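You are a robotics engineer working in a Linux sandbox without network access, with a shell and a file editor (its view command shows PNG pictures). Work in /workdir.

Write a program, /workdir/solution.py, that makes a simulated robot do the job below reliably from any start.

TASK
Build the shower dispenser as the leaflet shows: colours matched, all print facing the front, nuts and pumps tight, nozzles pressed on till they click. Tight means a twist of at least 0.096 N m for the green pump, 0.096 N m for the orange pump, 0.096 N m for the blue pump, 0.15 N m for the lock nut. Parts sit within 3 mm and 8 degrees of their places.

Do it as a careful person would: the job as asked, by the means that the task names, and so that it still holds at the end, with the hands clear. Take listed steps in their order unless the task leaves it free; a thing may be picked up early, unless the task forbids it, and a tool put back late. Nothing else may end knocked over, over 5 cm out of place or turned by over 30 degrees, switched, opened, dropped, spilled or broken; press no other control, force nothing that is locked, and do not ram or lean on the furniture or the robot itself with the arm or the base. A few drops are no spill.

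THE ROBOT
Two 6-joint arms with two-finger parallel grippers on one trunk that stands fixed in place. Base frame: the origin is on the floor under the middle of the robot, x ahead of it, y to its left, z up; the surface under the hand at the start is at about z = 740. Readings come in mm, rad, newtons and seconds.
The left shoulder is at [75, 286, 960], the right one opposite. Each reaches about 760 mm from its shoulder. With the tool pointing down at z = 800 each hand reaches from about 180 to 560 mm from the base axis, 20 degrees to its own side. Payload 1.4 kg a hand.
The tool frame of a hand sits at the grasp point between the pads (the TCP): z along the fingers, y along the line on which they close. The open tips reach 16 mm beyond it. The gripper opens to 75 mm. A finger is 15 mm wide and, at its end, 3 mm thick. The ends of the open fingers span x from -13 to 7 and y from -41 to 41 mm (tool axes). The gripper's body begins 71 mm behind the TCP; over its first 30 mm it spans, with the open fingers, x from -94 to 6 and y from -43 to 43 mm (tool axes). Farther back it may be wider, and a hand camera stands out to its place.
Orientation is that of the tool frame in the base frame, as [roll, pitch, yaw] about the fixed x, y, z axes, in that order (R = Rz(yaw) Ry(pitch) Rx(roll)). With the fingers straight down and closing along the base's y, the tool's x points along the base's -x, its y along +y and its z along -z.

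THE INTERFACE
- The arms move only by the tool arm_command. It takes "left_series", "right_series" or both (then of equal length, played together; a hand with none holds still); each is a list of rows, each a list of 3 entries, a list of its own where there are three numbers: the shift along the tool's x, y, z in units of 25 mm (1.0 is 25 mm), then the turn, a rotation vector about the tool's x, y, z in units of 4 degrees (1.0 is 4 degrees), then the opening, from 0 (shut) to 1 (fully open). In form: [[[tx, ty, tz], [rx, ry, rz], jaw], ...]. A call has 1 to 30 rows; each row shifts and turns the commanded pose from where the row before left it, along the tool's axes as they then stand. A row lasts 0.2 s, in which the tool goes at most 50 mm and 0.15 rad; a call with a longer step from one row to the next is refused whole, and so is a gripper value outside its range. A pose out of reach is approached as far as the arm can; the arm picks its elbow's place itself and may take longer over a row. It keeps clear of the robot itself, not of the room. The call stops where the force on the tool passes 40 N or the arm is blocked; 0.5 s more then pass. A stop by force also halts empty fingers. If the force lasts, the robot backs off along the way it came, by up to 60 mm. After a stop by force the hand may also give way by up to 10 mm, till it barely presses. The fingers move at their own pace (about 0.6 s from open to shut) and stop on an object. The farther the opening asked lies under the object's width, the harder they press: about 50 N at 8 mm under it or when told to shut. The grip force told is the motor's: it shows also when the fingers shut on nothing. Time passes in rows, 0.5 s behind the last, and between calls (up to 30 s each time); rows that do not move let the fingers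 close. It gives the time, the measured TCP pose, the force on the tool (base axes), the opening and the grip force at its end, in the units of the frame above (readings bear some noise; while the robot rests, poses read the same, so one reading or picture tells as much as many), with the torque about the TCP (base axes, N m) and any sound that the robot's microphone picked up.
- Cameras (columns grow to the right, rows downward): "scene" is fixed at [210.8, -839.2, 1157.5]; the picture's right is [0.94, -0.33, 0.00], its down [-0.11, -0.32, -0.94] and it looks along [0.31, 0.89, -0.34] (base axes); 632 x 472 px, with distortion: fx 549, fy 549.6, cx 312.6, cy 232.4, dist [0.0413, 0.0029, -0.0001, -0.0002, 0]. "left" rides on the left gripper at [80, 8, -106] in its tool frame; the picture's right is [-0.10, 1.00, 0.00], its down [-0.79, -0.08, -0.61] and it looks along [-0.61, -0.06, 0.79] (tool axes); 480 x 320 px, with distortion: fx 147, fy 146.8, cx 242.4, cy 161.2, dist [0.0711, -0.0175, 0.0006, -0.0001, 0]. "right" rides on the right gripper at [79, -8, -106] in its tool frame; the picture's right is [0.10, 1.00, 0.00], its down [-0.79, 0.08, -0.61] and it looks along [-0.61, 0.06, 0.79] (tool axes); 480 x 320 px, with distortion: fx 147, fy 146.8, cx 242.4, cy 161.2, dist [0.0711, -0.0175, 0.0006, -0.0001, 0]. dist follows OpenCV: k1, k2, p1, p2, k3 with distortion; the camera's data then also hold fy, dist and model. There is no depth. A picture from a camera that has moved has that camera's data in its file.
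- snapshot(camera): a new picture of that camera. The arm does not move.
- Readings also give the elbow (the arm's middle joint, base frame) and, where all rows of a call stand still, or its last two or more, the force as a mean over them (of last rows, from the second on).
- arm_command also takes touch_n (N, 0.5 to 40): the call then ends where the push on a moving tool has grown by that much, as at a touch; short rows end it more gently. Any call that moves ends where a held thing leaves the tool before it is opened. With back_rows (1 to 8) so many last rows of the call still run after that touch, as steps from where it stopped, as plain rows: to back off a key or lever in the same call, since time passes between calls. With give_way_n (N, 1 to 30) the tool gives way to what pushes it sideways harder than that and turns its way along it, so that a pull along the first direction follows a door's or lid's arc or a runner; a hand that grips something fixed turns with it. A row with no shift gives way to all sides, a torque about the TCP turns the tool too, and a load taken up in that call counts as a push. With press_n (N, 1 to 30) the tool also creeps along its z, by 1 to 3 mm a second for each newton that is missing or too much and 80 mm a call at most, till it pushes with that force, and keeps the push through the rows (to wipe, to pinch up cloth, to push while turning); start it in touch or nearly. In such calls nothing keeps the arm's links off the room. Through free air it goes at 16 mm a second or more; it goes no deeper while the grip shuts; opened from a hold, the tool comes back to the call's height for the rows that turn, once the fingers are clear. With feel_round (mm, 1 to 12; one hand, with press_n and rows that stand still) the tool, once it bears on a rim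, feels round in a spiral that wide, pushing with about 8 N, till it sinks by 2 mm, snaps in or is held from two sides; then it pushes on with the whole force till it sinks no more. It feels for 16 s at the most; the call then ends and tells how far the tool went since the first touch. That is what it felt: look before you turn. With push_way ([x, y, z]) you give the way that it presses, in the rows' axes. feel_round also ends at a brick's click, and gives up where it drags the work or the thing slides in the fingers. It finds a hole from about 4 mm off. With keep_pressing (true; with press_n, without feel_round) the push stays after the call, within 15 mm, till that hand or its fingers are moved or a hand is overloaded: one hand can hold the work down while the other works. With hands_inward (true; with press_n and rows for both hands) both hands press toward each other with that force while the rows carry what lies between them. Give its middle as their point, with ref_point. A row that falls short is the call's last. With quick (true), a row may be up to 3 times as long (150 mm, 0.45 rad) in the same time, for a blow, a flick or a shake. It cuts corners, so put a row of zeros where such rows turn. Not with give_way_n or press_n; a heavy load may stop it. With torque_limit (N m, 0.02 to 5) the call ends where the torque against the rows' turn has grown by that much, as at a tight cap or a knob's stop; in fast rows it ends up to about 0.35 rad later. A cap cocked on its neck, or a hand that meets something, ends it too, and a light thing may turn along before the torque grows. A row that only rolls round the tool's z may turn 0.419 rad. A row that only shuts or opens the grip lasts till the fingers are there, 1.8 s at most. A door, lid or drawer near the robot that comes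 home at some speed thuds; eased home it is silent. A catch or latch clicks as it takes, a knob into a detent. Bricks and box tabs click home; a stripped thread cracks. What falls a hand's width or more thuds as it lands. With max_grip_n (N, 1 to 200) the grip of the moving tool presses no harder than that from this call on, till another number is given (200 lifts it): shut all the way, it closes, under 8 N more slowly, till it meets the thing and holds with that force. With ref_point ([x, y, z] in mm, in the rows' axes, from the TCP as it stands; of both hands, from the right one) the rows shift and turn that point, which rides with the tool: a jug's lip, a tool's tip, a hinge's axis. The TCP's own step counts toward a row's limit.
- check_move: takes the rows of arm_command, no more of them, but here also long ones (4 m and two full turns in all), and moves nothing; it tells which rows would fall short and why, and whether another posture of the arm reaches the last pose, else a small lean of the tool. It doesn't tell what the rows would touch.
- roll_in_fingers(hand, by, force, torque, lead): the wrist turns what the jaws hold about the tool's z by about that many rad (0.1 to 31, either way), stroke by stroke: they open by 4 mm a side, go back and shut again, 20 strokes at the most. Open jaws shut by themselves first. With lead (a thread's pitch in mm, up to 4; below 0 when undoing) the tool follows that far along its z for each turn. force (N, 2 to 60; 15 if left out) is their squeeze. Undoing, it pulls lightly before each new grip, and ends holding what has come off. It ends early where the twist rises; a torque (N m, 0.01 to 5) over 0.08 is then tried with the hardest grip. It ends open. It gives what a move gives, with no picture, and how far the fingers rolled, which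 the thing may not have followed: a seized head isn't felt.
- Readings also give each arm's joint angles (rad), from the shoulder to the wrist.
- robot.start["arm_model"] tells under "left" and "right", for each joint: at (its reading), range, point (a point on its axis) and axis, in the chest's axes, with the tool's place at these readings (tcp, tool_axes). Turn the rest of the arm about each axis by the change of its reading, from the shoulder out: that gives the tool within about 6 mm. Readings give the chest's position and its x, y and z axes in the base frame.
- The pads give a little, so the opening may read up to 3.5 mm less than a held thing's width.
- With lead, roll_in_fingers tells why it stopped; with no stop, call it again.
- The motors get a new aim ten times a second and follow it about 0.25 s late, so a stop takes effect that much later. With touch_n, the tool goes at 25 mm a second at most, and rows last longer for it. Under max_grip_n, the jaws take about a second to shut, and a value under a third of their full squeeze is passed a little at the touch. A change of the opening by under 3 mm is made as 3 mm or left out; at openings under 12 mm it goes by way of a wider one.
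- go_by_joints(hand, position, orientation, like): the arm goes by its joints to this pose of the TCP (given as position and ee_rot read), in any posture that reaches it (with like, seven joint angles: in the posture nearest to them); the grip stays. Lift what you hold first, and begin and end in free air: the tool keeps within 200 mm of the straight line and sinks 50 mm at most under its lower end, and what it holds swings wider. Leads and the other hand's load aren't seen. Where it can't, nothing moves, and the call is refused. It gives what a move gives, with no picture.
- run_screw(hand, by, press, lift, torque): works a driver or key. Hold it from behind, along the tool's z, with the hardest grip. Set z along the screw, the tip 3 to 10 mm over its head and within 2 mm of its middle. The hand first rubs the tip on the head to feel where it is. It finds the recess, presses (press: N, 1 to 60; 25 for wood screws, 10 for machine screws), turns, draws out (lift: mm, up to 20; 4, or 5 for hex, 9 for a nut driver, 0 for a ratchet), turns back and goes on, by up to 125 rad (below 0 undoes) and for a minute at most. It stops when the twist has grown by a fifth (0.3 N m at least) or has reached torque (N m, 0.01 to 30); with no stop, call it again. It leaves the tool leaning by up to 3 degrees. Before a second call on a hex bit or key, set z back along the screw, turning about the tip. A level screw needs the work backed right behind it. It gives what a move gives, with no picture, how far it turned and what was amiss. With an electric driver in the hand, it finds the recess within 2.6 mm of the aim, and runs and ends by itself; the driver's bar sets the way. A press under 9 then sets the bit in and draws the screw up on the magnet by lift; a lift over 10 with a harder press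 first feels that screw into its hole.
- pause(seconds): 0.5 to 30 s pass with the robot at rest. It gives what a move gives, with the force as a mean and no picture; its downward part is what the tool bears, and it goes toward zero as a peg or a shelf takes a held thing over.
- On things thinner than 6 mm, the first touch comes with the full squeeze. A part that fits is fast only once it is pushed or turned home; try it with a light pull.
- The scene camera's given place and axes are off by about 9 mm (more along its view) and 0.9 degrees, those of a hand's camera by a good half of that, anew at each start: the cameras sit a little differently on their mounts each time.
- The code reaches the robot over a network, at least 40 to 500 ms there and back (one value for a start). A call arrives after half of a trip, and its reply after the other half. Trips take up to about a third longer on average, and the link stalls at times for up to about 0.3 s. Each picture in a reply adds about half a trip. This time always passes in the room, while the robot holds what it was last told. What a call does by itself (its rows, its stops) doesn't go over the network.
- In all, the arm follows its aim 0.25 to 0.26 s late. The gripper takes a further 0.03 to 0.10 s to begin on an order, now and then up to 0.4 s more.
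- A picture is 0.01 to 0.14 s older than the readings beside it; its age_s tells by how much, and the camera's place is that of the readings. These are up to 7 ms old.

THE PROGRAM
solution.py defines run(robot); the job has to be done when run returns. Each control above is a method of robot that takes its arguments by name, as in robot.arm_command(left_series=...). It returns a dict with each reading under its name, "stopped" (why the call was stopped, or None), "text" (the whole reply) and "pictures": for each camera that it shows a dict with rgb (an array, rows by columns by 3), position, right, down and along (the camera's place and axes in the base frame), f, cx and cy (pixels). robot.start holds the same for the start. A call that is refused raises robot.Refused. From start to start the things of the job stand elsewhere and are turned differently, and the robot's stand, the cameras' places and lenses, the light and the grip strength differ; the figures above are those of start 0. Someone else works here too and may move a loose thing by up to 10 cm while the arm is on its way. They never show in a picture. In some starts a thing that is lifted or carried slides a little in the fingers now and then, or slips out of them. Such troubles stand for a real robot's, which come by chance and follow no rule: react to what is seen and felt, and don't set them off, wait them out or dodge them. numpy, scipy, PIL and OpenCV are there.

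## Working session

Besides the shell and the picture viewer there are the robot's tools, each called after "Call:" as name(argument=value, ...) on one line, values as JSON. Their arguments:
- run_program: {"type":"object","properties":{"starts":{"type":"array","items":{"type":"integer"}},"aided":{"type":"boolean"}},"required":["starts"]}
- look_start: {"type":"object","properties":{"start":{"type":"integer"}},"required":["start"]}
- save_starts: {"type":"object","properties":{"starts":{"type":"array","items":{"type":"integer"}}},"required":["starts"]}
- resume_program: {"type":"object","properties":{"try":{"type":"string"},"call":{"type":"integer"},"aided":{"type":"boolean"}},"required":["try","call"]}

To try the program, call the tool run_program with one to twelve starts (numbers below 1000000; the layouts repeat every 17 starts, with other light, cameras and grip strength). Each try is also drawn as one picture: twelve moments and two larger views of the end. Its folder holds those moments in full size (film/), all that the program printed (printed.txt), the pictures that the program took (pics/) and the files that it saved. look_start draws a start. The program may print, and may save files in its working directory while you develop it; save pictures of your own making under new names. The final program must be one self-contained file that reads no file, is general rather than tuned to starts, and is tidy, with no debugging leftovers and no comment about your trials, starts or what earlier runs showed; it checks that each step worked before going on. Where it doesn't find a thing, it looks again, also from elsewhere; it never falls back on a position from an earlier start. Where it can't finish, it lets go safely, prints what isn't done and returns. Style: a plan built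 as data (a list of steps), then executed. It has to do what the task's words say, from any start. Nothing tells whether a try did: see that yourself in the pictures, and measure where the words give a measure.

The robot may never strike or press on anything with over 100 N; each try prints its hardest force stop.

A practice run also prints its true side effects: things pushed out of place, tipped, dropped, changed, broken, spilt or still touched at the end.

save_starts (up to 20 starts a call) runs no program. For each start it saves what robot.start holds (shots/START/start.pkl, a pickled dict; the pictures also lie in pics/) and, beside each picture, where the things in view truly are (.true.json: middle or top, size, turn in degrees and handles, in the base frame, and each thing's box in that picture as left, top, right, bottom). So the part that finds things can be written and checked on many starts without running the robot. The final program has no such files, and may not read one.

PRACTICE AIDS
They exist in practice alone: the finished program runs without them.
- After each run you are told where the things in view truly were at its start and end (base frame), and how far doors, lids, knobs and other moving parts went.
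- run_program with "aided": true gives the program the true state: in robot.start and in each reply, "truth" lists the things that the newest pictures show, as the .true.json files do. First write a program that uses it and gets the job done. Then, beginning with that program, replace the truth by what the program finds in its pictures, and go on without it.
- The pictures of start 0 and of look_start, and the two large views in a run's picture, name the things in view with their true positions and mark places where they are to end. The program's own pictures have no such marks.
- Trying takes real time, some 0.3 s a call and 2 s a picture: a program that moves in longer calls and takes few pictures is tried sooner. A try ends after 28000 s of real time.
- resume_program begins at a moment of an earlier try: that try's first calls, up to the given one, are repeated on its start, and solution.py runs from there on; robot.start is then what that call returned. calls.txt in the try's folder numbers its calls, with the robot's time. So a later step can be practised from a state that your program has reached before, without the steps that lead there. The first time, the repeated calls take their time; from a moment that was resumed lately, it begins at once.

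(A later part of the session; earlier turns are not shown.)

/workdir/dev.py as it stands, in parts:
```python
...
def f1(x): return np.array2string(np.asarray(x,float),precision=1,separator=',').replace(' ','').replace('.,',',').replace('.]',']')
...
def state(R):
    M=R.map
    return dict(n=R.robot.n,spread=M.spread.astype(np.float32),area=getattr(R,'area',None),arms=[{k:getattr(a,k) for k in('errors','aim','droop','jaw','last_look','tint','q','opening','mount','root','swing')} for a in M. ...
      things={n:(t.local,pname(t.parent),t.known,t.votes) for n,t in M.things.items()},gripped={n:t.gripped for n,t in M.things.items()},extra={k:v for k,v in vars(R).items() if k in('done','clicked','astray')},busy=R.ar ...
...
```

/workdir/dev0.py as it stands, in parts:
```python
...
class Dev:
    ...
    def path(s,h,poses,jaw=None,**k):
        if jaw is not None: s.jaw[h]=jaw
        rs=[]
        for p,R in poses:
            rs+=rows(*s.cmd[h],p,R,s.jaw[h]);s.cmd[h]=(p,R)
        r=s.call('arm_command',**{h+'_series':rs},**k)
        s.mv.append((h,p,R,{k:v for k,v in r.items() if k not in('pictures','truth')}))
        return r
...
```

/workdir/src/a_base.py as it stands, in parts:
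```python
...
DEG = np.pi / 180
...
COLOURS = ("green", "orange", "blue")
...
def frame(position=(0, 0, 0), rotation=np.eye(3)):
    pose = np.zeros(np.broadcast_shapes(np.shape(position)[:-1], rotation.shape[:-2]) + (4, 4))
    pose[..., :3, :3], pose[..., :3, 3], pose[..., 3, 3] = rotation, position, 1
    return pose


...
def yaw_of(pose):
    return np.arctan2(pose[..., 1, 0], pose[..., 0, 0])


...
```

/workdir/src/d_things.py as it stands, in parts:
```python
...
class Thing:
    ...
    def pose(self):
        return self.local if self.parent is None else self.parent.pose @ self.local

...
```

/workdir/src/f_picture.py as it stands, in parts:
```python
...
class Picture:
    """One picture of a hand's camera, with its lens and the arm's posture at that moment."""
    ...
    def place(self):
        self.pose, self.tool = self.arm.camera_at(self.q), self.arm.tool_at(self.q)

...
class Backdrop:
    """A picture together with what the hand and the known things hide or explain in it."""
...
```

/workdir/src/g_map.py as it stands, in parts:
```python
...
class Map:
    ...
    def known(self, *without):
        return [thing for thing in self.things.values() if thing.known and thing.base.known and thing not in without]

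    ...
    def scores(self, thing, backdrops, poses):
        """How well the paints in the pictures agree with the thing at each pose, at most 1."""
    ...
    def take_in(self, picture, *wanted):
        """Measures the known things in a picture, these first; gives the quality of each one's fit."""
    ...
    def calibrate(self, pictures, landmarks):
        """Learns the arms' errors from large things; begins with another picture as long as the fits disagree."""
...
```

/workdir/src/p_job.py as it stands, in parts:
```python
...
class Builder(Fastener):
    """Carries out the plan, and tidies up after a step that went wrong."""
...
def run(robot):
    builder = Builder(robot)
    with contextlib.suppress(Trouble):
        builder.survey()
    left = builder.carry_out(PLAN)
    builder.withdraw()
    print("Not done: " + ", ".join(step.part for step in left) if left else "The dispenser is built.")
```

View /workdir/v/m1.png

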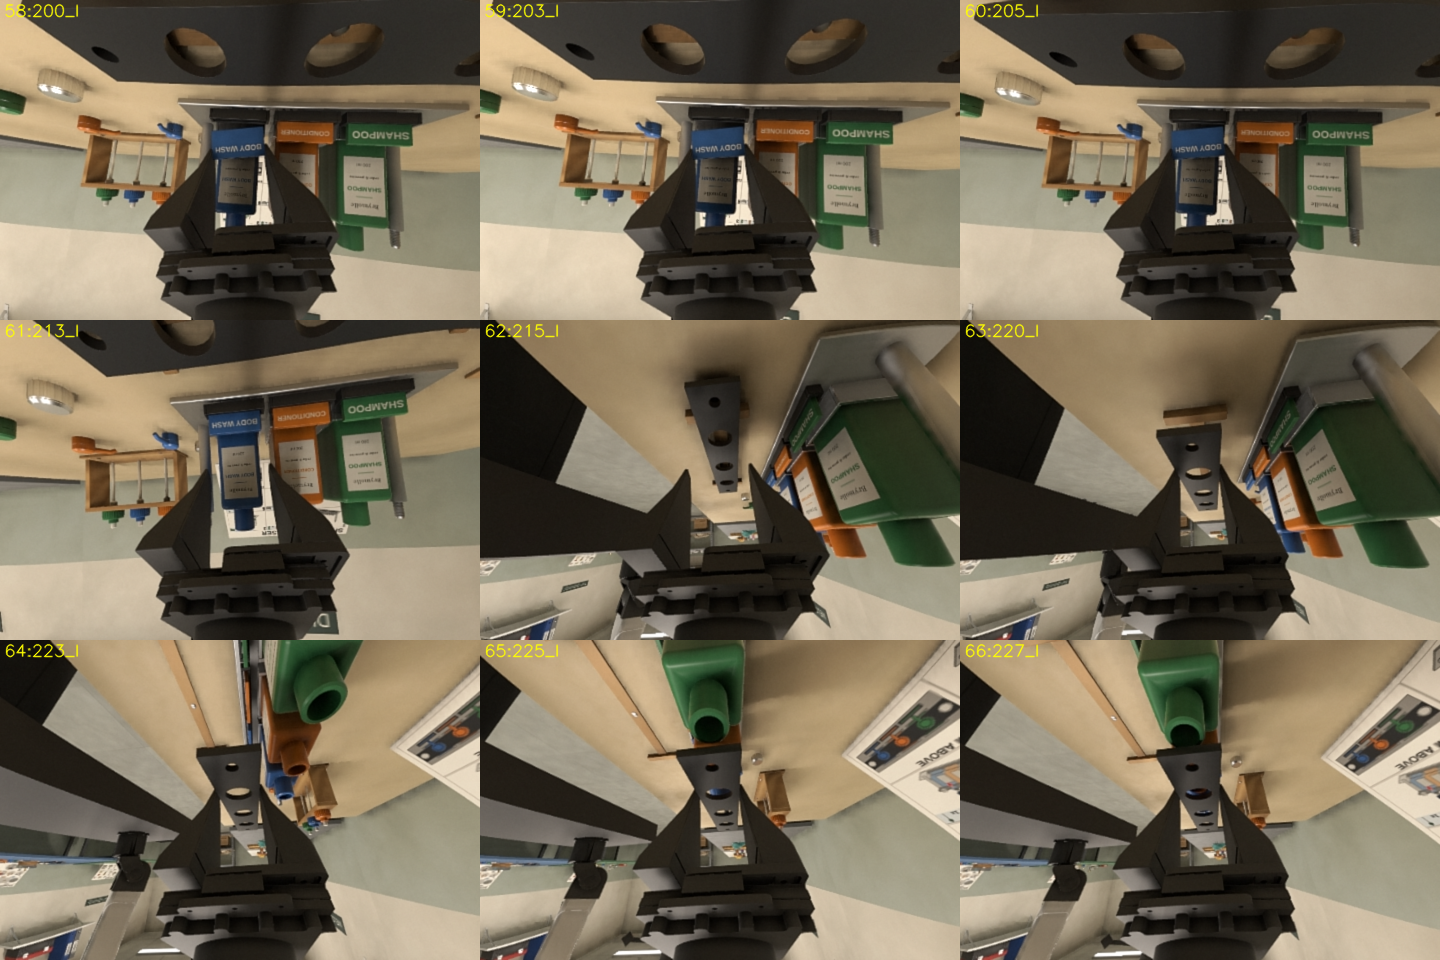

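View /workdir/v/m2.png

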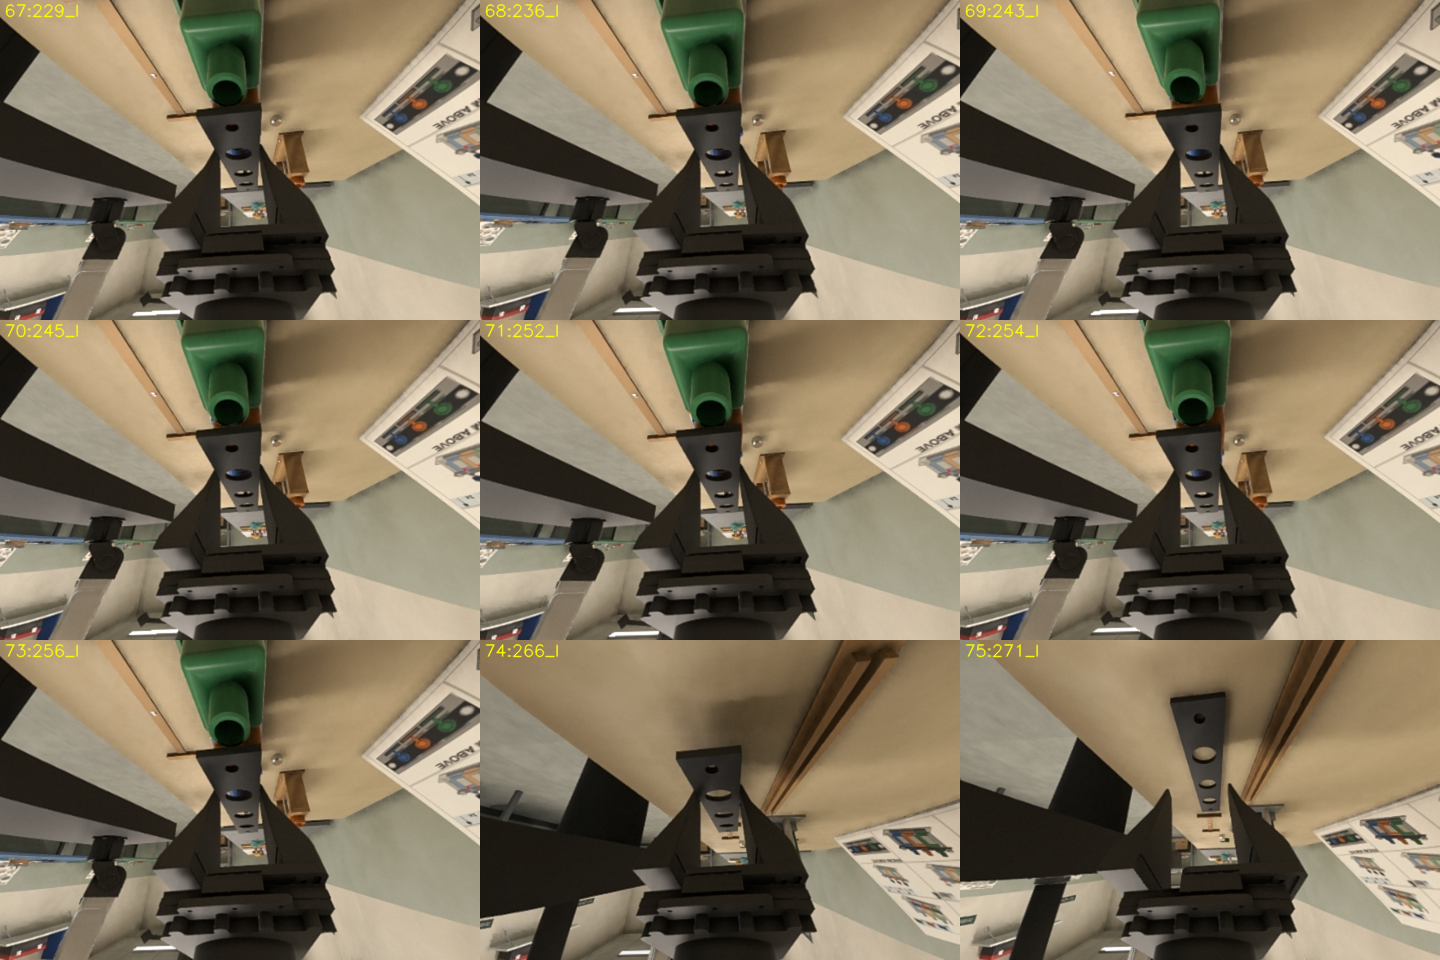

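```bash
cd /workdir && cat src/f_picture.py src/e_arm.py dev.py lib.py; cat src/h_space.py
```

```text
# ---------------------------------------------------------------- pictures

HUES = {"table": (0.14, -0.33), "grey": (0.05, -0.13), "wood": (0.31, -0.56),
        "green": (-0.42, -0.54), "orange": (0.56, -0.92), "blue": (-0.33, 0.27)}
COARSE = 3


def hue_of(rgb):
    logs = np.log(cv2.GaussianBlur(rgb.astype(np.float32), (0, 0), 0.6) + 2)
    return logs[..., ::2] - logs[..., 1:2]


def contrast(first, second):
    """Colour weights that rise from one paint to the other, or zeros where the sign is open."""
    if "black" in (first, second):
        return np.full(3, ((first == "black") - (second == "black")) / 3)
    if first == second or not {first, second} & set(COLOURS):
        return np.zeros(3)
    return unit(unit(SHADES[PAINTS.index(second)]) - unit(SHADES[PAINTS.index(first)]))


CONTRASTS = np.array([[contrast(first, second) for second in PAINTS] for first in PAINTS])


def sample(image, pixels, mode=cv2.INTER_LINEAR, **options):
    count, width = pixels.size // 2, 1024
    flat = np.zeros((count + width - count % width, 2), np.float32)
    flat[:count] = pixels.reshape(-1, 2)
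    values = cv2.remap(image, flat.reshape(-1, width, 2), None, mode, **options)
    return values.reshape(-1, *image.shape[2:])[:count].reshape(pixels.shape[:-1] + image.shape[2:])


class Picture:
    """One picture of a hand's camera, with its lens and the arm's posture at that moment."""

    def __init__(self, data, arm):
        self.arm, self.hand = arm, Shape(hand_solids(arm.side, arm.opening)[:-2])
        self.q = joints_for(arm.root, camera_pose(data) @ inverse(arm.mount))
        self.raw = np.asarray(data["rgb"], np.uint8)
        self.size = np.array(self.raw.shape[1::-1])
        self.focal = np.array([data["f"], data.get("fy", data["f"])])
        self.centre = np.array([data["cx"], data["cy"]])
        self.dist = np.asarray(data.get("dist", np.zeros(5)), float)
        self.place()
        if arm.tint is None:
            arm.tint = self.table_tint()
        self.likeness = self.sort_paints(self.raw * arm.tint)

    def place(self):
        self.pose, self.tool = self.arm.camera_at(self.q), self.arm.tool_at(self.q)

    def table_tint(self):
        """The gains that give the table its usual hue in this camera."""
        pixels = self.pixels(grid(np.arange(220, 600, 6), np.arange(-500, 500, 6), [TABLE]))
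        pixels = pixels[self.shows(pixels)]
        hues = sample(hue_of(self.raw), pixels[~self.cast(pixels, [])[2]])
        mode = np.median(hues, 0)
        for radius in (0.12, 0.08, 0.05, 0.05):
            mode = np.median(hues[norm(hues - mode) < radius], 0)
        return np.exp(np.insert(HUES["table"] - mode, 1, 0)).astype(np.float32)

    def sort_paints(self, rgb):
        """For each paint, how much each pixel looks like it, from -100 to 100."""
        hues = hue_of(rgb)
        gaps = {name: norm(hues - np.float32(hue)) for name, hue in HUES.items()}
        lead = {name: (np.min([gaps[other] for other in gaps if other != name], 0) - gaps[name]) / 0.08
                for name in gaps}
        lead["orange"] = np.minimum(-0.58 - hues[..., 1], hues[..., 0] - 0.25) / 0.08
        lead["blue"] = (hues[..., 1] - hues[..., 0] + 0.03) / 0.1
        level = np.median(rgb[..., 1][lead["table"] > 0.5]) if (lead["table"] > 0.5).any() else 170
        light = rgb.max(-1) / level
        for colour in (*COLOURS, "wood"):
            lead[colour] = np.minimum(lead[colour], (light - 0.1) / 0.08)
        lead["black"] = (0.42 - light) / 0.15
        pale = np.maximum(lead["grey"], (light / cv2.blur(light + 0.01, (15, 15)) - 1.12) / 0.08)
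        lead["white"] = cv2.dilate(np.minimum(pale, (light - 0.6) / 0.1), np.ones((2, 2)))
        lead["grey"] = np.maximum(lead["grey"], (0.15 - light) / 0.08)
        self.gain = self.arm.tint * np.float32(170 / level)
        return {name: (100 * np.clip(value, -1, 1)).astype(np.int8) for name, value in lead.items()}

    def distort(self, flat):
        k1, k2, p1, p2, k3 = self.dist
        x, y = flat[..., 0], flat[..., 1]
        r2 = x * x + y * y
        held = np.minimum(r2, 4.0)
        radial = 1 + held * (k1 + held * (k2 + held * k3))
        return np.stack([x * radial + 2 * p1 * x * y + p2 * (r2 + 2 * x * x),
                         y * radial + p1 * (r2 + 2 * y * y) + 2 * p2 * x * y], -1)

    def pixels(self, points):
        local = (points - self.pose[:3, 3]) @ self.pose[:3, :3]
        flat = local[..., :2] / np.maximum(local[..., 2:], 1.0)
        flat /= np.maximum(norm(flat)[..., None] / 6, 1)
        return self.distort(flat) * self.focal + self.centre

    def rays(self, pixels):
        flat = seen = (pixels - self.centre) / self.focal
        for _ in range(6):
            flat = flat + seen - self.distort(flat)
        return unit(np.concatenate([flat, np.ones_like(flat[..., :1])], -1)) @ self.pose[:3, :3].T

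    def shows(self, pixels, margin=4):
        return ((pixels >= margin) & (pixels <= self.size - 1 - margin)).all(-1)

    def cast(self, pixels, things):
        """What the hand and these things put at these pixels: distance, paint, and whether it is the hand."""
        rays = self.rays(pixels).reshape(-1, 3)
        depth, paint, hand = np.full(len(rays), 5000.0), np.zeros(len(rays), int), np.zeros(len(rays), bool)
        for shape, pose in [(thing.kind, thing.pose) for thing in things] + [(self.hand, self.tool)]:
            far, painted = shape.cast(apply(inverse(pose), self.pose[:3, 3]), rays @ pose[:3, :3])
            nearer = far < depth
            depth[nearer], paint[nearer], hand[nearer] = far[nearer], painted[nearer], shape is self.hand
        return [value.reshape(pixels.shape[:-1]) for value in (depth, paint, hand)]

    def edge_offsets(self, pixels, normals, contrasts, ridges, reach):
        """Along each normal: where the picture has a line of the kind expected, and how clear it is."""
        steps = np.arange(-np.ceil(3 * reach) - 2.5, np.ceil(3 * reach) + 2.6, 0.5)
        line, along = pixels[:, None] + normals[:, None] * steps[:, None], normals[:, None, ::-1] * [1, -1]
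        rgb = self.raw * self.gain
        profile = sum(sample(rgb, line + k * along, borderMode=cv2.BORDER_REPLICATE) for k in (-1, 0, 1)) / 3
        rise = profile[:, 5:-3] - profile[:, 3:-5]
        answer = np.where(contrasts.any(1)[:, None], (rise * contrasts[:, None]).sum(-1), 0.4 * norm(rise))
        answer[ridges] = 0.5 * (profile[:, 4:-4] - (profile[:, 8:] + profile[:, :-8]) / 2)[ridges].mean(-1)
        before, here, after, steps = answer[:, :-2], answer[:, 1:-1], answer[:, 2:], steps[5:-5]
        merit = ((here >= before) & (here > after)) * np.maximum(here, 0) * np.exp(-(steps / reach) ** 2 / 2)
        best = np.arange(len(pixels)), merit.argmax(1)
        bend = np.minimum(before[best] - 2 * here[best] + after[best], -1e-6)
        offsets = steps[best[1]] + np.clip(0.25 * (before[best] - after[best]) / bend, -0.25, 0.25)
        return offsets, (merit[best] > 0) * here[best] ** 2 / (here[best] ** 2 + 12)


class Backdrop:
    """A picture together with what the hand and the known things hide or explain in it."""

    def __init__(self, picture, things):
        self.picture = picture
        cells = grid(*[np.arange(COARSE // 2, size + COARSE, COARSE) for size in picture.size[::-1]])[:, ::-1]
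        depth, paint, _ = picture.cast(cells.reshape(-1, len(np.unique(cells[:, 0])), 2), things)
        self.depth, self.paint = cv2.erode(depth.astype(np.float32), np.ones((3, 3))), paint
        self.maps = {}

    def enlarged(self, coarse):
        width, height = self.picture.size
        return coarse.repeat(COARSE, 0).repeat(COARSE, 1)[:height, :width]

    def open_map(self, paint):
        """A paint's likeness, with zeros where a known thing has that paint."""
        if paint not in self.maps:
            alike = [PAINTS.index(name) for name in (("steel", "white", "black") if paint in ("grey", "white") else [paint])]
            taken = cv2.dilate(np.isin(self.paint, alike).astype(np.uint8), np.ones((3, 3)))
            likeness = self.picture.likeness[paint]
            if paint == "orange":
                wooden = self.enlarged(self.paint == PAINTS.index("wood"))
                likeness = np.where(wooden, np.minimum(likeness, -self.picture.likeness["wood"]), likeness)
            self.maps[paint] = (likeness * self.enlarged(taken == 0)).astype(np.int16)
        return self.maps[paint]

    def paint_at(self, paint, points, distance):
        """From -1 to 1, how much these points look like a paint; zero where that is hidden or explained."""
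        pixels = self.picture.pixels(points)
        free = sample(self.depth, pixels / COARSE - 0.33, mode=cv2.INTER_NEAREST) > distance - 12
        return sample(self.open_map(paint), pixels) * free / 100

    def evidence(self, kind, poses):
        """For each pose: how well the marks' outlines agree with the picture, and how much of them is in view."""
        total, eyes = np.zeros((2, len(poses))), apply(inverse(poses), self.picture.pose[:3, 3])
        for mark in kind.marks:
            facing = mark.faces @ eyes.T > (mark.faces * mark.points).sum(-1)[..., None]
            point, pose = np.nonzero(facing[0] != facing[1])
            placed = np.einsum("nij,...nj->...ni", poses[pose, :3, :3], mark.probes[:, :, point], optimize=True)
            distance = norm(eyes[pose] - mark.points[point])
            inside, outside = self.paint_at(mark.paint, (placed + poses[pose, :3, 3]).astype(np.float32), distance)
            seen = (inside != 0) & (outside != 0)
            weights = mark.lengths[point] * np.minimum(1, 250 / distance) * mark.share
            weights /= np.bincount(pose, mark.lengths[point], len(poses))[pose]
            for row, values in zip(total, (seen * (inside - outside) / 2, seen)):
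                row += np.bincount(pose, weights * values.mean(0), len(poses))
        return total


# ---------------------------------------------------------------- an arm and how it truly lies

SAG = np.array([0, 0.0008, 0.0008, 0.008, 0.003, 0])
ARM_SPREAD = np.array([[0.008, 0.01, 0.01, 0.04, 0.022, 0.042],    # joint offsets
                       [0, 0.0006, 0.0006, 0.003, 0.002, 0],       # sag for each N m
                       [0.0012, 0.0015, 0.002, 0.003, 0.002, 0.002],   # what changes with the posture
                       [2.5, 3, 3, 0.004, 0.007, 0.002],           # the place of its root
                       [4, 4.5, 4.5, 0.006, 0.006, 0.004]])        # the camera on its mount
WOBBLE = 2
USUAL_ERRORS = np.zeros(ARM_SPREAD.shape)
USUAL_ERRORS[0, 3], USUAL_ERRORS[3, 4] = 0.03, -0.012


def camera_pose(data):
    axes = Rotation.from_matrix(np.c_[data["right"], data["down"], data["along"]]).as_matrix()
    return frame(data["position"], axes)


class Arm:
    """One arm: its readings, and the errors that lie between them and the truth."""

    def __init__(self, name, start, first_slot):
        self.name, self.side = name, 1 if name == "left" else -1
        model, chest = start["arm_model"][name], np.array(start["chest position"])
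        self.root = chest + [*model["point"][0][:2], model["point"][1][2]]
        self.read(start)
        self.mount = inverse(chain(self.root, self.q)[0]) @ camera_pose(start["pictures"][name])
        self.errors = USUAL_ERRORS.copy()
        tool, points, axes = chain(self.root, joints_for(self.root, aimed((340, 160 * self.side, 850), 0)))
        self.swing = np.cross(axes, tool[:3, 3] - points)
        self.slot = first_slot + np.arange(ARM_SPREAD.size)
        self.aim, self.jaw, self.droop = self.q, 1.0, 0.0
        self.resting = HOME + np.eye(6)[0] * 0.8 * self.side
        self.last_look, self.tint = self.q, None

    def read(self, reply):
        turned = Rotation.from_euler("xyz", reply[f"{self.name}_ee_rot"]).as_matrix()
        self.q = joints_for(self.root, frame(reply[f"{self.name}_position"], turned))
        self.opening = reply[f"{self.name}_opening"]
        self.wrench = np.r_[reply[f"{self.name}_wrist_force"], reply[f"{self.name}_wrist_torque"]]

    def footing(self, errors):
        """The joints' offsets turn the hand but hardly shift it in the middle of its range."""
        return nudged(frame(self.root - errors[..., 0, :] @ self.swing), errors[..., 3, :]) @ frame(-self.root)

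    def bend(self, q, errors):
        return errors[..., 0, :] + (SAG + errors[..., 1, :]) * weight_torques(self.root, q) + errors[..., WOBBLE, :]

    def tool_at(self, q, errors=None):
        errors = self.errors if errors is None else errors
        return self.footing(errors) @ chain(self.root, q + self.bend(q, errors))[0]

    def camera_at(self, q, errors=None):
        errors = self.errors if errors is None else errors
        return self.tool_at(q, errors) @ nudged(self.mount, errors[..., 4, :])

    def joints_for(self, pose):
        """The readings at which the tool truly has this pose."""
        bent = joints_for(self.root, inverse(self.footing(self.errors)) @ pose)
        return bent - self.bend(bent - self.errors[0], self.errors)

    def leeway(self, pose):
        """How far each joint stays inside its range at this pose, both by its reading and as it truly stands."""
        return np.minimum(leeway(self.joints_for(pose)), leeway(joints_for(self.root, pose)) + 0.03)

    @property
    def pose(self):
        return self.tool_at(self.q)

    def distance_to(self, q):
        """How far the tool is from where these readings put it."""
        return norm((self.tool_at(q) - self.pose)[:3, 3])

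    def effects(self, place, q):
        """How each error shifts and turns the tool or the camera, about the room's origin."""
        trials = self.errors + 1e-5 * np.eye(self.errors.size).reshape(-1, *self.errors.shape)
        pose = place(q)
        return lever(-pose[:3, 3]) @ step_between(pose, place(q, trials)).T / 1e-5
# dev wrapper: logging, truth comparison, state for resuming
from devv import *
import traceback
def f1(x): return np.array2string(np.asarray(x,float),precision=1,separator=',').replace(' ','').replace('.,',',').replace('.]',']')
class Spy:
    def __init__(s,r): s.r=r;s.start=r.start;s.Refused=r.Refused;s.n=0;s.t=0;s.truth=None;s.last=None;s.log=open('log.txt','w',buffering=1);s.npic=0;s.peak=None
    def say(s,*a): print(f'[{s.n}|{s.t:.0f}]',*a,file=s.log)
    def __getattr__(s,k):
        def f(**a):
            r=getattr(s.r,k)(**a);s.n+=1;s.t=r.get('t',s.t)
            if k=='snapshot': s.truth=r.get('truth');s.npic+=1
            else:
                s.peak=max((getattr(s,'peak',None) or r['left_wrist_force'],r['left_wrist_force'],r['right_wrist_force']),key=lambda f:f[2]);s.last=r
                odd=[l for l in r['text'].split('\n') if not l.startswith(('left','right','t:','chest','stops so far'))]
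                if odd or r['stopped']: s.say('!!',k,r['stopped'],odd)
            return r
        return f
def short(t): return t.name[0]+t.name.split()[-1][:3] if ' ' in t.name else t.name
def pname(p): return None if p is None else p.name
def state(R):
    M=R.map
    return dict(n=R.robot.n,spread=M.spread.astype(np.float32),area=getattr(R,'area',None),arms=[{k:getattr(a,k) for k in('errors','aim','droop','jaw','last_look','tint','q','opening','mount','root','swing')} for a in M.arms],
      things={n:(t.local,pname(t.parent),t.known,t.votes) for n,t in M.things.items()},gripped={n:t.gripped for n,t in M.things.items()},extra={k:v for k,v in vars(R).items() if k in('done','clicked','astray')},busy=R.arms.index(R.busy))
def restore(R,S):
    M=R.map;M.spread=S['spread'].astype(float);R.area=S['area'];nodes={**M.things,**{a.name:a for a in M.arms},None:None}
    for a,d in zip(M.arms,S['arms']): vars(a).update(d)
    for n,(l,p,k,pl) in S['things'].items(): t=M.things[n];t.local,t.parent,t.known,t.votes=l,nodes[p],k,(pl if np.shape(pl)==t.votes.shape else t.votes)
    for n,g in S.get('gripped',{}).items(): M.things[n].gripped=g
    vars(R).update(S.get('extra',{}));R.busy=R.arms[S.get('busy',0)]
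def save(R,tag=''):
    os.makedirs('st',exist_ok=True);pickle.dump(state(R),open(f'st/{R.robot.n}.pkl','wb'));R.robot.say('== state',R.robot.n,tag)
def resumed(cls,robot,run,n,st):
    first=pickle.load(open(f'/workdir/shots/{st}/start.pkl','rb'));spy=Spy(robot);spy.start=first;spy.n=n
    R=cls(spy);restore(R,pickle.load(open(f'/workdir/runs/{run}/st/{n}.pkl','rb')));return R
def rel_truth(R,t):
    """estimate minus truth, relative to the stand (stand axes)"""
    T=truth_poses(R.robot.truth or[]);st=R.things['stand']
    if 'stand' not in T or t is st: return ''
    c=[x for x in R.robot.truth if x['name'].replace('lock ','')==('nut' if 'nut' in t.name else t.name)]
    if not c: return ''
    pts=apply(t.pose,t.kind.corners);mid=(pts.min(0)+pts.max(0))/2 if tilt_of(t.pose)>.5 else t.middle
    x=min(c,key=lambda x:norm(x['centre']-mid));tr=apply(inverse(T['stand']),x['centre'])
    return f"true{f1(tr)}y{wrap(x['yaw']*DEG-yaw_of(T['stand']))/DEG:.0f}t{x['tilt']:.0f} err{f1(apply(inverse(st.pose),mid)-tr)}"
def traced(cls):
    class D(cls):
        def look(s,arm,*w):
            err=None
            try: r=super().look(arm,*w)
            except Trouble as e: err=e
            got=s.fits
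            os.makedirs('lk',exist_ok=True);P=s.picture
            pickle.dump(s.robot.truth,open(f'lk/{s.robot.n}.tru','wb'));pickle.dump((state(s),P.arm.side,P.raw,P.focal,P.centre,P.dist),open(f'lk/{s.robot.n}.pkl','wb'))
            s.robot.say(' look',arm.name[0],*[f"{short(t)}:{-1 if got[t] is None else got[t]:.2f}".replace('0.','.')+(' '+rel_truth(s,t) if t is w[-1] or t.parent is arm else '') for t in w if got[t] is not None or t is w[-1]],'bad',*[short(t) for t,v in got.items() if v==0 and t not in w])
            if err: raise err
            return r
        def ease(s,arm,pose,*a,**k):
            super().ease(arm,pose,*a,**k);m=step_between(pose,arm.pose);s.robot.say(' ease miss',f1(m[:3]),f1(m[3:]/DEG),'lag',f1((arm.aim-arm.q)*1000))
        def grip(s,arm,*a,**k):
            super().grip(arm,*a,**k);s.robot.say(' grip',f1(a),'->',arm.opening,s.robot.last[arm.name+'_finger_force'])
        def take(s,t,arm,g):
            T=t.pose@g.pose;s.robot.say('take',t.name,arm.name,f1(t.pose[:3,3]),'head',round(yaw_of(T@frame(rotation=DOWN))/DEG),'pitch',round(np.arccos(-T[2,2])/DEG),'w',g.width);return super().take(t,arm,g)
        def set_down(s,t,p):
            s.robot.say('set_down',t.name,f1(p[:3,3]),round(yaw_of(p)/DEG),round(tilt_of(p)/DEG));return super().set_down(t,p)
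        def insert(s,t,*a,**k):
            s.robot.say('insert',t.name);return super().insert(t,*a,**k)
        def slot_in(s,t,*a,**k):
            s.robot.say('slot_in',t.name);return super().slot_in(t,*a,**k)
        def grope(s,t,h,poses,**k):
            super().grope(t,h,poses,**k);m=step_between(poses[-1],s.place_on(t,h));s.robot.say(' grope',len(poses),'at',f1(s.place_on(t,h)[:3,3]),'miss',f1(m[:3]),f1(m[3:]/DEG))
        def feel_in(s,t,h,seat,rim,aside):
            r=super().feel_in(t,h,seat,rim,aside);s.robot.say(' feel_in',r,f1(aside),f'{s.rise_over(t,h,seat)-rim:.1f}');return r
        def feel_on(s,t,h,seat,rim,aside,play):
            r=super().feel_on(t,h,seat,rim,aside,play);s.robot.say(' feel_on',r,f1(aside),f'{s.rise_over(t,h,seat)-rim:.1f}');return r
        def is_caught(s,t,h,play):
            r=super().is_caught(t,h,play);s.robot.say(' caught',r);return r
        def grip_in_place(s,t):
            s.robot.say('grip_in_place');return super().grip_in_place(t)
        def rebase(s):
            if s.astray: s.robot.say(' rebase',*[round(a.distance_to(a.aim)) for a in s.arms])
            return super().rebase()
        def press(s,a):
            s.robot.peak=None;p=a.pose;n=s.robot.n;so=pressing(a,a.q)[1];r=super().press(a);m=step_between(p,a.pose);s.robot.say(' press',r,f'soft {so:.1f} calls',s.robot.n-n,f1(m[:3]),f1(m[3:]/DEG),f1(s.robot.peak));return r
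        def let_go(s,arm,t,*a):
            super().let_go(arm,t,*a)
        def search(s,t,*a,**k):
            s.robot.say('search',t.name,f1(t.middle));save(s,'search');r=super().search(t,*a,**k);s.robot.say(' found',f1(t.middle),'tilt',round(tilt_of(t.pose)/DEG),'yaw',round(wrap(yaw_of(t.pose)-yaw_of(s.things['stand'].pose))/DEG),f1(t.votes),rel_truth(s,t));return r
        def inspect(s,t):
            s.robot.say('inspect',t.name,f1(t.votes));super().inspect(t);s.robot.say(' inspected',f1(t.votes))
        def slide_along(s,t,p):
            s.robot.say('slide',f1(p[0]*[1,1,1/DEG]),'->',f1(p[-1]*[1,1,1/DEG]));super().slide_along(t,p);T=truth_poses(s.robot.truth or[]).get('stand')
            s.robot.say(' slid est',f1(t.pose[:2,3]),round(yaw_of(t.pose)/DEG),'true',*(() if T is None else (f1(T[:3,3]),round(yaw_of(T)/DEG))));save(s,'slid')
        def longest_hold(s,t,p):
            r=super().longest_hold(t,p);s.robot.say(' hold',r[0].name,r[2],'of',len(p),'to',f1(p[r[2]-1][:2,3]),round(yaw_of(p[r[2]-1])/DEG));return r
        def winding(s,*a):
            r=super().winding(*a);s.robot.say(' winding',r.arm.name,*r[1:]);return r
        def stroke(s,ax,th,w,b,arc):
            r=super().stroke(ax,th,w,b,arc);a=w.arm;m=apply(inverse(ax),apply(a.pose,PAD));s.robot.say(f' stroke {arc:.0f} twist {r:.3f} lag {STIFFNESS[5]*(a.q-a.aim)[5]:.2f} tq {a.wrench[5]:.2f} open {a.opening} pad',f1(m));return r
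        def scrub(s,arm,pose,*a):
            super().scrub(arm,pose,*a);m=step_between(pose,arm.pose);s.robot.say(' scrub',a,'miss',f1(m[:3]),f1(m[3:]/DEG))
        def survey(s):
            super().survey();s.robot.say('unknown',[n for n,t in s.things.items() if not t.known]);save(s,'survey')
    for name in ['attempt']:
        def f(s,step,*a,name=name,**k):
            s.robot.say('STEP',step.part)
            try: getattr(cls,name)(s,step,*a,**k)
            except Trouble as e:
                s.robot.say('TROUBLE',step.part,e,[f'{x.name}' for x in traceback.extract_tb(e.__traceback__)][1:]);save(s,'trouble')
                s.troubles=getattr(s,'troubles',0)+1
                if s.troubles>=MAXT[0]: raise KeyboardInterrupt
                raise
            s.done=getattr(s,'done',[])+[step.part];save(s,'done '+step.part)
        setattr(D,name,f)
    return D
MAXT=[4];OFFSET=[]
def full(robot,resume=None,maxt=4,stages=None):
    MAXT[0]=maxt
    R=resumed(traced(Builder),robot,*resume) if resume else traced(Builder)(Spy(robot))
    try:
        if not resume: R.survey()
        done=getattr(R,'done',[])
        left=R.carry_out([[s for s in stage if s.part not in done] for stage in PLAN[:stages]]);R.withdraw();print('left',[s.part for s in left])
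    except KeyboardInterrupt: print('gave up')
    except Exception: traceback.print_exc(file=R.robot.log);print('crash')
    R.robot.say('END cpu',time.process_time(),'pics',R.robot.npic)
def load_look(run,n):
    S,side,raw,f,c,d=pickle.load(open(f'/workdir/runs/{run}/lk/{n}.pkl','rb'))
    class Rb: start=pickle.load(open('/workdir/shots/0/start.pkl','rb'))
    R=Builder(Rb);restore(R,S);a=R.arms[side<0];C=chain(a.root,a.q)[0]@a.mount
    P=Picture(dict(rgb=raw,f=f[0],fy=f[1],cx=c[0],cy=c[1],dist=d,position=C[:3,3],right=C[:3,0],down=C[:3,1],along=C[:3,2]),a)
    return R,P
import os,glob
os.environ.setdefault('OMP_NUM_THREADS','1');os.environ.setdefault('OPENBLAS_NUM_THREADS','1')
for _f in sorted(glob.glob(os.environ.get('SRC','/workdir/src')+'/*.py')):
    exec(compile(open(_f).read(),_f,'exec'))
import pickle,json,time,sys
np.set_printoptions(precision=2,suppress=True,linewidth=200)
from mont import mont


# ---------------------------------------------------------------- free space

PLATFORM_EDGE, PLATFORM_TOP = 168.0, 865.0


@functools.lru_cache(40)
def hand_skin(side, opening, corners=False):
    """Points on the hand, closer together towards the fingertips; or its corners alone."""
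    solids = hand_solids(side, opening)
    if corners:
        return np.vstack([solid.corners for solid in solids])
    return np.vstack([solid.skin(5 if solid.centre[2] > -20 else 9) for solid in solids]).astype(np.float32)


@functools.cache
def kind_skin(kind):
    return np.vstack([solid.skin(7) for solid in kind.solids]).astype(np.float32)


class Space:
    """A height map of the things on the table, widened by several margins."""
    CELL, CORNER, CELLS = 2.0, np.array([60.0, -760.0]), np.array([450, 760])
    MARGINS = np.array([1, 3, 6, 10, 16, 50])

    def __init__(self, things):
        height = np.zeros(self.CELLS, np.float32)
        height[:int((PLATFORM_EDGE - self.CORNER[0]) / self.CELL)] = PLATFORM_TOP
        for thing in things:
            for solid in thing.kind.solids:
                self.stamp(height, solid, thing.pose)
        self.maps = []
        for margin in self.MARGINS:
            disc = cv2.getStructuringElement(cv2.MORPH_ELLIPSE, [2 * int(margin / self.CELL) + 1] * 2)
            self.maps.append(cv2.dilate(height, disc) + np.float32(margin))
        self.maps = np.array(self.maps).reshape(len(self.MARGINS), -1)

    def stamp(self, height, solid, pose):
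        corners = (apply(pose, solid.corners)[:, :2] - self.CORNER) / self.CELL
        low, high = np.clip([corners.min(0) - 1, corners.max(0) + 2], 0, self.CELLS).astype(int)
        cells = grid(np.arange(low[0], high[0]), np.arange(low[1], high[1]))
        planes = solid.planes @ inverse(pose)
        outside = ((cells + 0.5) * self.CELL + self.CORNER) @ planes[:, :2].T + planes[:, 3] - 0.8
        level = -outside / np.where(np.abs(planes[:, 2]) < 1e-6, 1e-6, planes[:, 2])
        top = np.where(planes[:, 2] > -1e-6, level, np.inf).min(1)
        there = top > np.where(planes[:, 2] > -1e-6, TABLE, level).max(1)
        np.maximum.at(height, tuple(cells[there].T), top[there] - 0.8)

    def cells(self, points):
        cells = np.clip((points[..., :2] - self.CORNER) / self.CELL, 0, self.CELLS - 1).astype(np.int32)
        return cells[..., 0] * self.CELLS[1] + cells[..., 1]

    def room(self, poses, points):
        """For each pose, the widest margin that these points keep; 0 where they touch."""
        room = np.zeros(len(poses))
        for rows in np.array_split(np.arange(len(poses)), 1 + len(poses) // 200):
            placed = apply(poses[rows].astype(np.float32), points)
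            cells, z = self.cells(placed), placed[..., 2]
            clear = z.min(1, initial=np.inf) > TABLE + 0.8
            for margin, height in zip(self.MARGINS[:-1], self.maps):
                clear[clear] = (z[clear] > height[cells[clear]]).all(1)
                room[rows[clear]] = margin
        return room

    def arm_room(self, arm, q, points):
        """The same for postures of an arm, with its wrist and forearm; the robot shuns itself by its own readings."""
        tools, joints, _ = chain(arm.root, q)
        links = np.stack([joints[:, 4], joints[:, 3], joints[:, 2:4].mean(1)], 1)
        clear = (links[..., 2] > np.maximum(self.maps[-1][self.cells(links)], TABLE + 50)).all(1)
        clear &= norm((apply(tools, CAMERA) - arm.root)[:, :2]) > 92
        near = clear & (tools[:, 0, 3] < PLATFORM_EDGE + 200) & (tools[:, 2, 3] < PLATFORM_TOP + 60)
        placed = apply(tools[near].astype(np.float32), points)
        clear[near] = ((placed[..., 0] > PLATFORM_EDGE + 5) | (placed[..., 2] > PLATFORM_TOP + 5)).all(1)
        return self.room(arm.tool_at(q), points) * clear

    def route(self, arm, start, goal, points):
        """Postures to pass from one posture to another with these points of the hand and its load."""
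        @functools.cache
        def room_between(a, b):
            a, b = np.array(a), np.array(b)
            q = np.linspace(a, b, 2 + int(np.abs(b - a) @ [500, 450, 350, 250, 200, 150] / 14))
            return self.arm_room(arm, q[1:], points).min()

        def ways_out(q):
            pose = arm.tool_at(q)
            inward = unit((arm.root - pose[:3, 3]) * [1, 1, 0])
            sideways = np.array([0 * X, 50 * inward, 120 * inward, -60 * inward, -90 * X])
            poses = shifted(pose, np.vstack([sideways + rise * Z for rise in (0, 35, 70, 110, 160, 220)])[1:])
            return [q, *arm.joints_for(poses[arm.leeway(poses).min(1) > 0.04])]

        ends = np.maximum(self.arm_room(arm, np.array([start, goal]), points), 0)
        hubs = [[], *[[np.r_[yaw, HOME[1:5], roll]] for yaw, roll in ((start[0], start[5]), (goal[0], goal[5]))]]
        routes = [np.array([start, a, *hub, b, goal]) for a in ways_out(start) for b in ways_out(goal) for hub in hubs]
        routes.sort(key=lambda route: norm(np.diff(route, axis=0) * [4, 4, 3, 2, 2, 1]).sum())
        for margin in (16, 10, 6, 3):
            for route in routes:
                needs = [min(margin, ends[0]), *[margin] * (len(route) - 3), min(margin, ends[1])]
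                if all(norm(b - a) < 1e-9 or room_between(tuple(a), tuple(b)) >= need
                       for a, b, need in zip(route, route[1:], needs)):
                    return [b for a, b in zip(route, route[1:]) if norm(b - a) > 1e-9]
        raise Trouble(f"no free way for the {arm.name} arm")
```

Call:
save_starts(starts=[1115,1118])

```text
shots/1115: start.pkl, pics/000_scene.true.json, pics/000_right.true.json, pics/000_left.true.json
shots/1118: start.pkl, pics/000_scene.true.json, pics/000_right.true.json, pics/000_left.true.json
```

```bash
cd /workdir && cat > rp.py <<'E'
from dev import *
import glob
def load(run):
    st=int(run.split('start')[1]);d=f'/workdir/runs/{run}'
    class Rb: start=pickle.load(open(f'/workdir/shots/{st}/start.pkl','rb'))
    R=Builder(Rb);fs=sorted(glob.glob(d+'/pics/*.png'))[3:]
    def pic(i,opening=75):
        j=json.load(open(fs[i][:-4]+'.json'));j['rgb']=cv2.imread(fs[i])[...,::-1].copy();a=R.arms['right' in os.path.basename(fs[i])];a.opening=opening
        P=Picture(j,a);a.q=P.q;return P
    return R,pic,fs
def survey(R,pic,n=14,verbose=True):
    pictures=[]
    for i in range(n):
        P=pic(i);R.map.take_in(P);pictures.append(P)
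    things=R.things;flasks=[things[f"{c} flask"] for c in COLOURS]
    R.map.calibrate(pictures,[things['stand'],things['bar'],*flasks])
    if verbose: print('cal',{n:(f1(t.middle),round(yaw_of(t.pose)/DEG)) for n,t in things.items() if t.known})
    return pictures
if __name__=='__main__':
    R,pic,fs=load(sys.argv[1]);t=time.time();ps=survey(R,pic);print(time.time()-t)
    st=sys.argv[1].split('start')[1]
    for x in json.load(open(f'shots/{st}/pics/000_scene.true.json')): print(x if isinstance(x,str) else {k:x[k] for k in x if k in('name','centre','yaw')})
    b=R.things['bar']
    if b.known:
        for P in ps: P.place()
        B=[Backdrop(P,R.map.known(b)) for P in ps]
        sh=np.arange(-124,125,15.5)
        print(R.map.scores(b,B,b.pose@frame(np.outer(sh,X))))
    pickle.dump(state(R) if 0 else (R.map.spread,[a.errors for a in R.arms],{n:(t.local,t.known) for n,t in R.things.items()}),open('rp.pkl','wb'))
E
python3 rp.py 037_start1115; sed -n 14,48p runs/037_start1118/calls.txt
```

```text
cal {'stand': ('[552.8,-15.1,805.4]', -125), 'bar': ('[323.8,9.5,753.1]', 91), 'green flask': ('[478.1,263.3,805]', -113), 'orange flask': ('[521,373.2,805]', -81), 'blue flask': ('[490.3,169.5,805.2]', -179)}
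12.635788202285767
time_s
things
[0.36 0.16 0.22 0.26 0.55 0.26 0.21 0.16 0.37 0.2  0.16 0.1  0.26 0.15 0.11 0.03 0.11]
14 25.4 s snapshot
15 27.5 s arm_command
16 27.7 s snapshot
17 30.5 s arm_command
18 30.7 s snapshot
19 33.9 s arm_command
20 36.4 s arm_command
21 36.6 s snapshot
22 40.3 s arm_command
23 40.5 s snapshot
24 44.2 s arm_command
25 44.4 s snapshot
26 48.1 s arm_command
27 48.3 s snapshot
28 51.1 s arm_command
29 51.4 s snapshot
30 53.4 s arm_command
31 53.7 s snapshot
32 56.5 s arm_command
33 56.7 s snapshot
34 89.7 s arm_command
35 95.8 s arm_command
36 96.0 s snapshot
37 97.8 s arm_command
38 100.3 s arm_command
39 101.4 s arm_command
40 104.0 s arm_command
41 108.9 s arm_command
42 110.0 s go_by_joints
43 111.0 s go_by_joints
44 112.3 s arm_command
45 121.7 s arm_command
46 127.6 s arm_command
47 127.8 s snapshot
48 133.6 s arm_command
```

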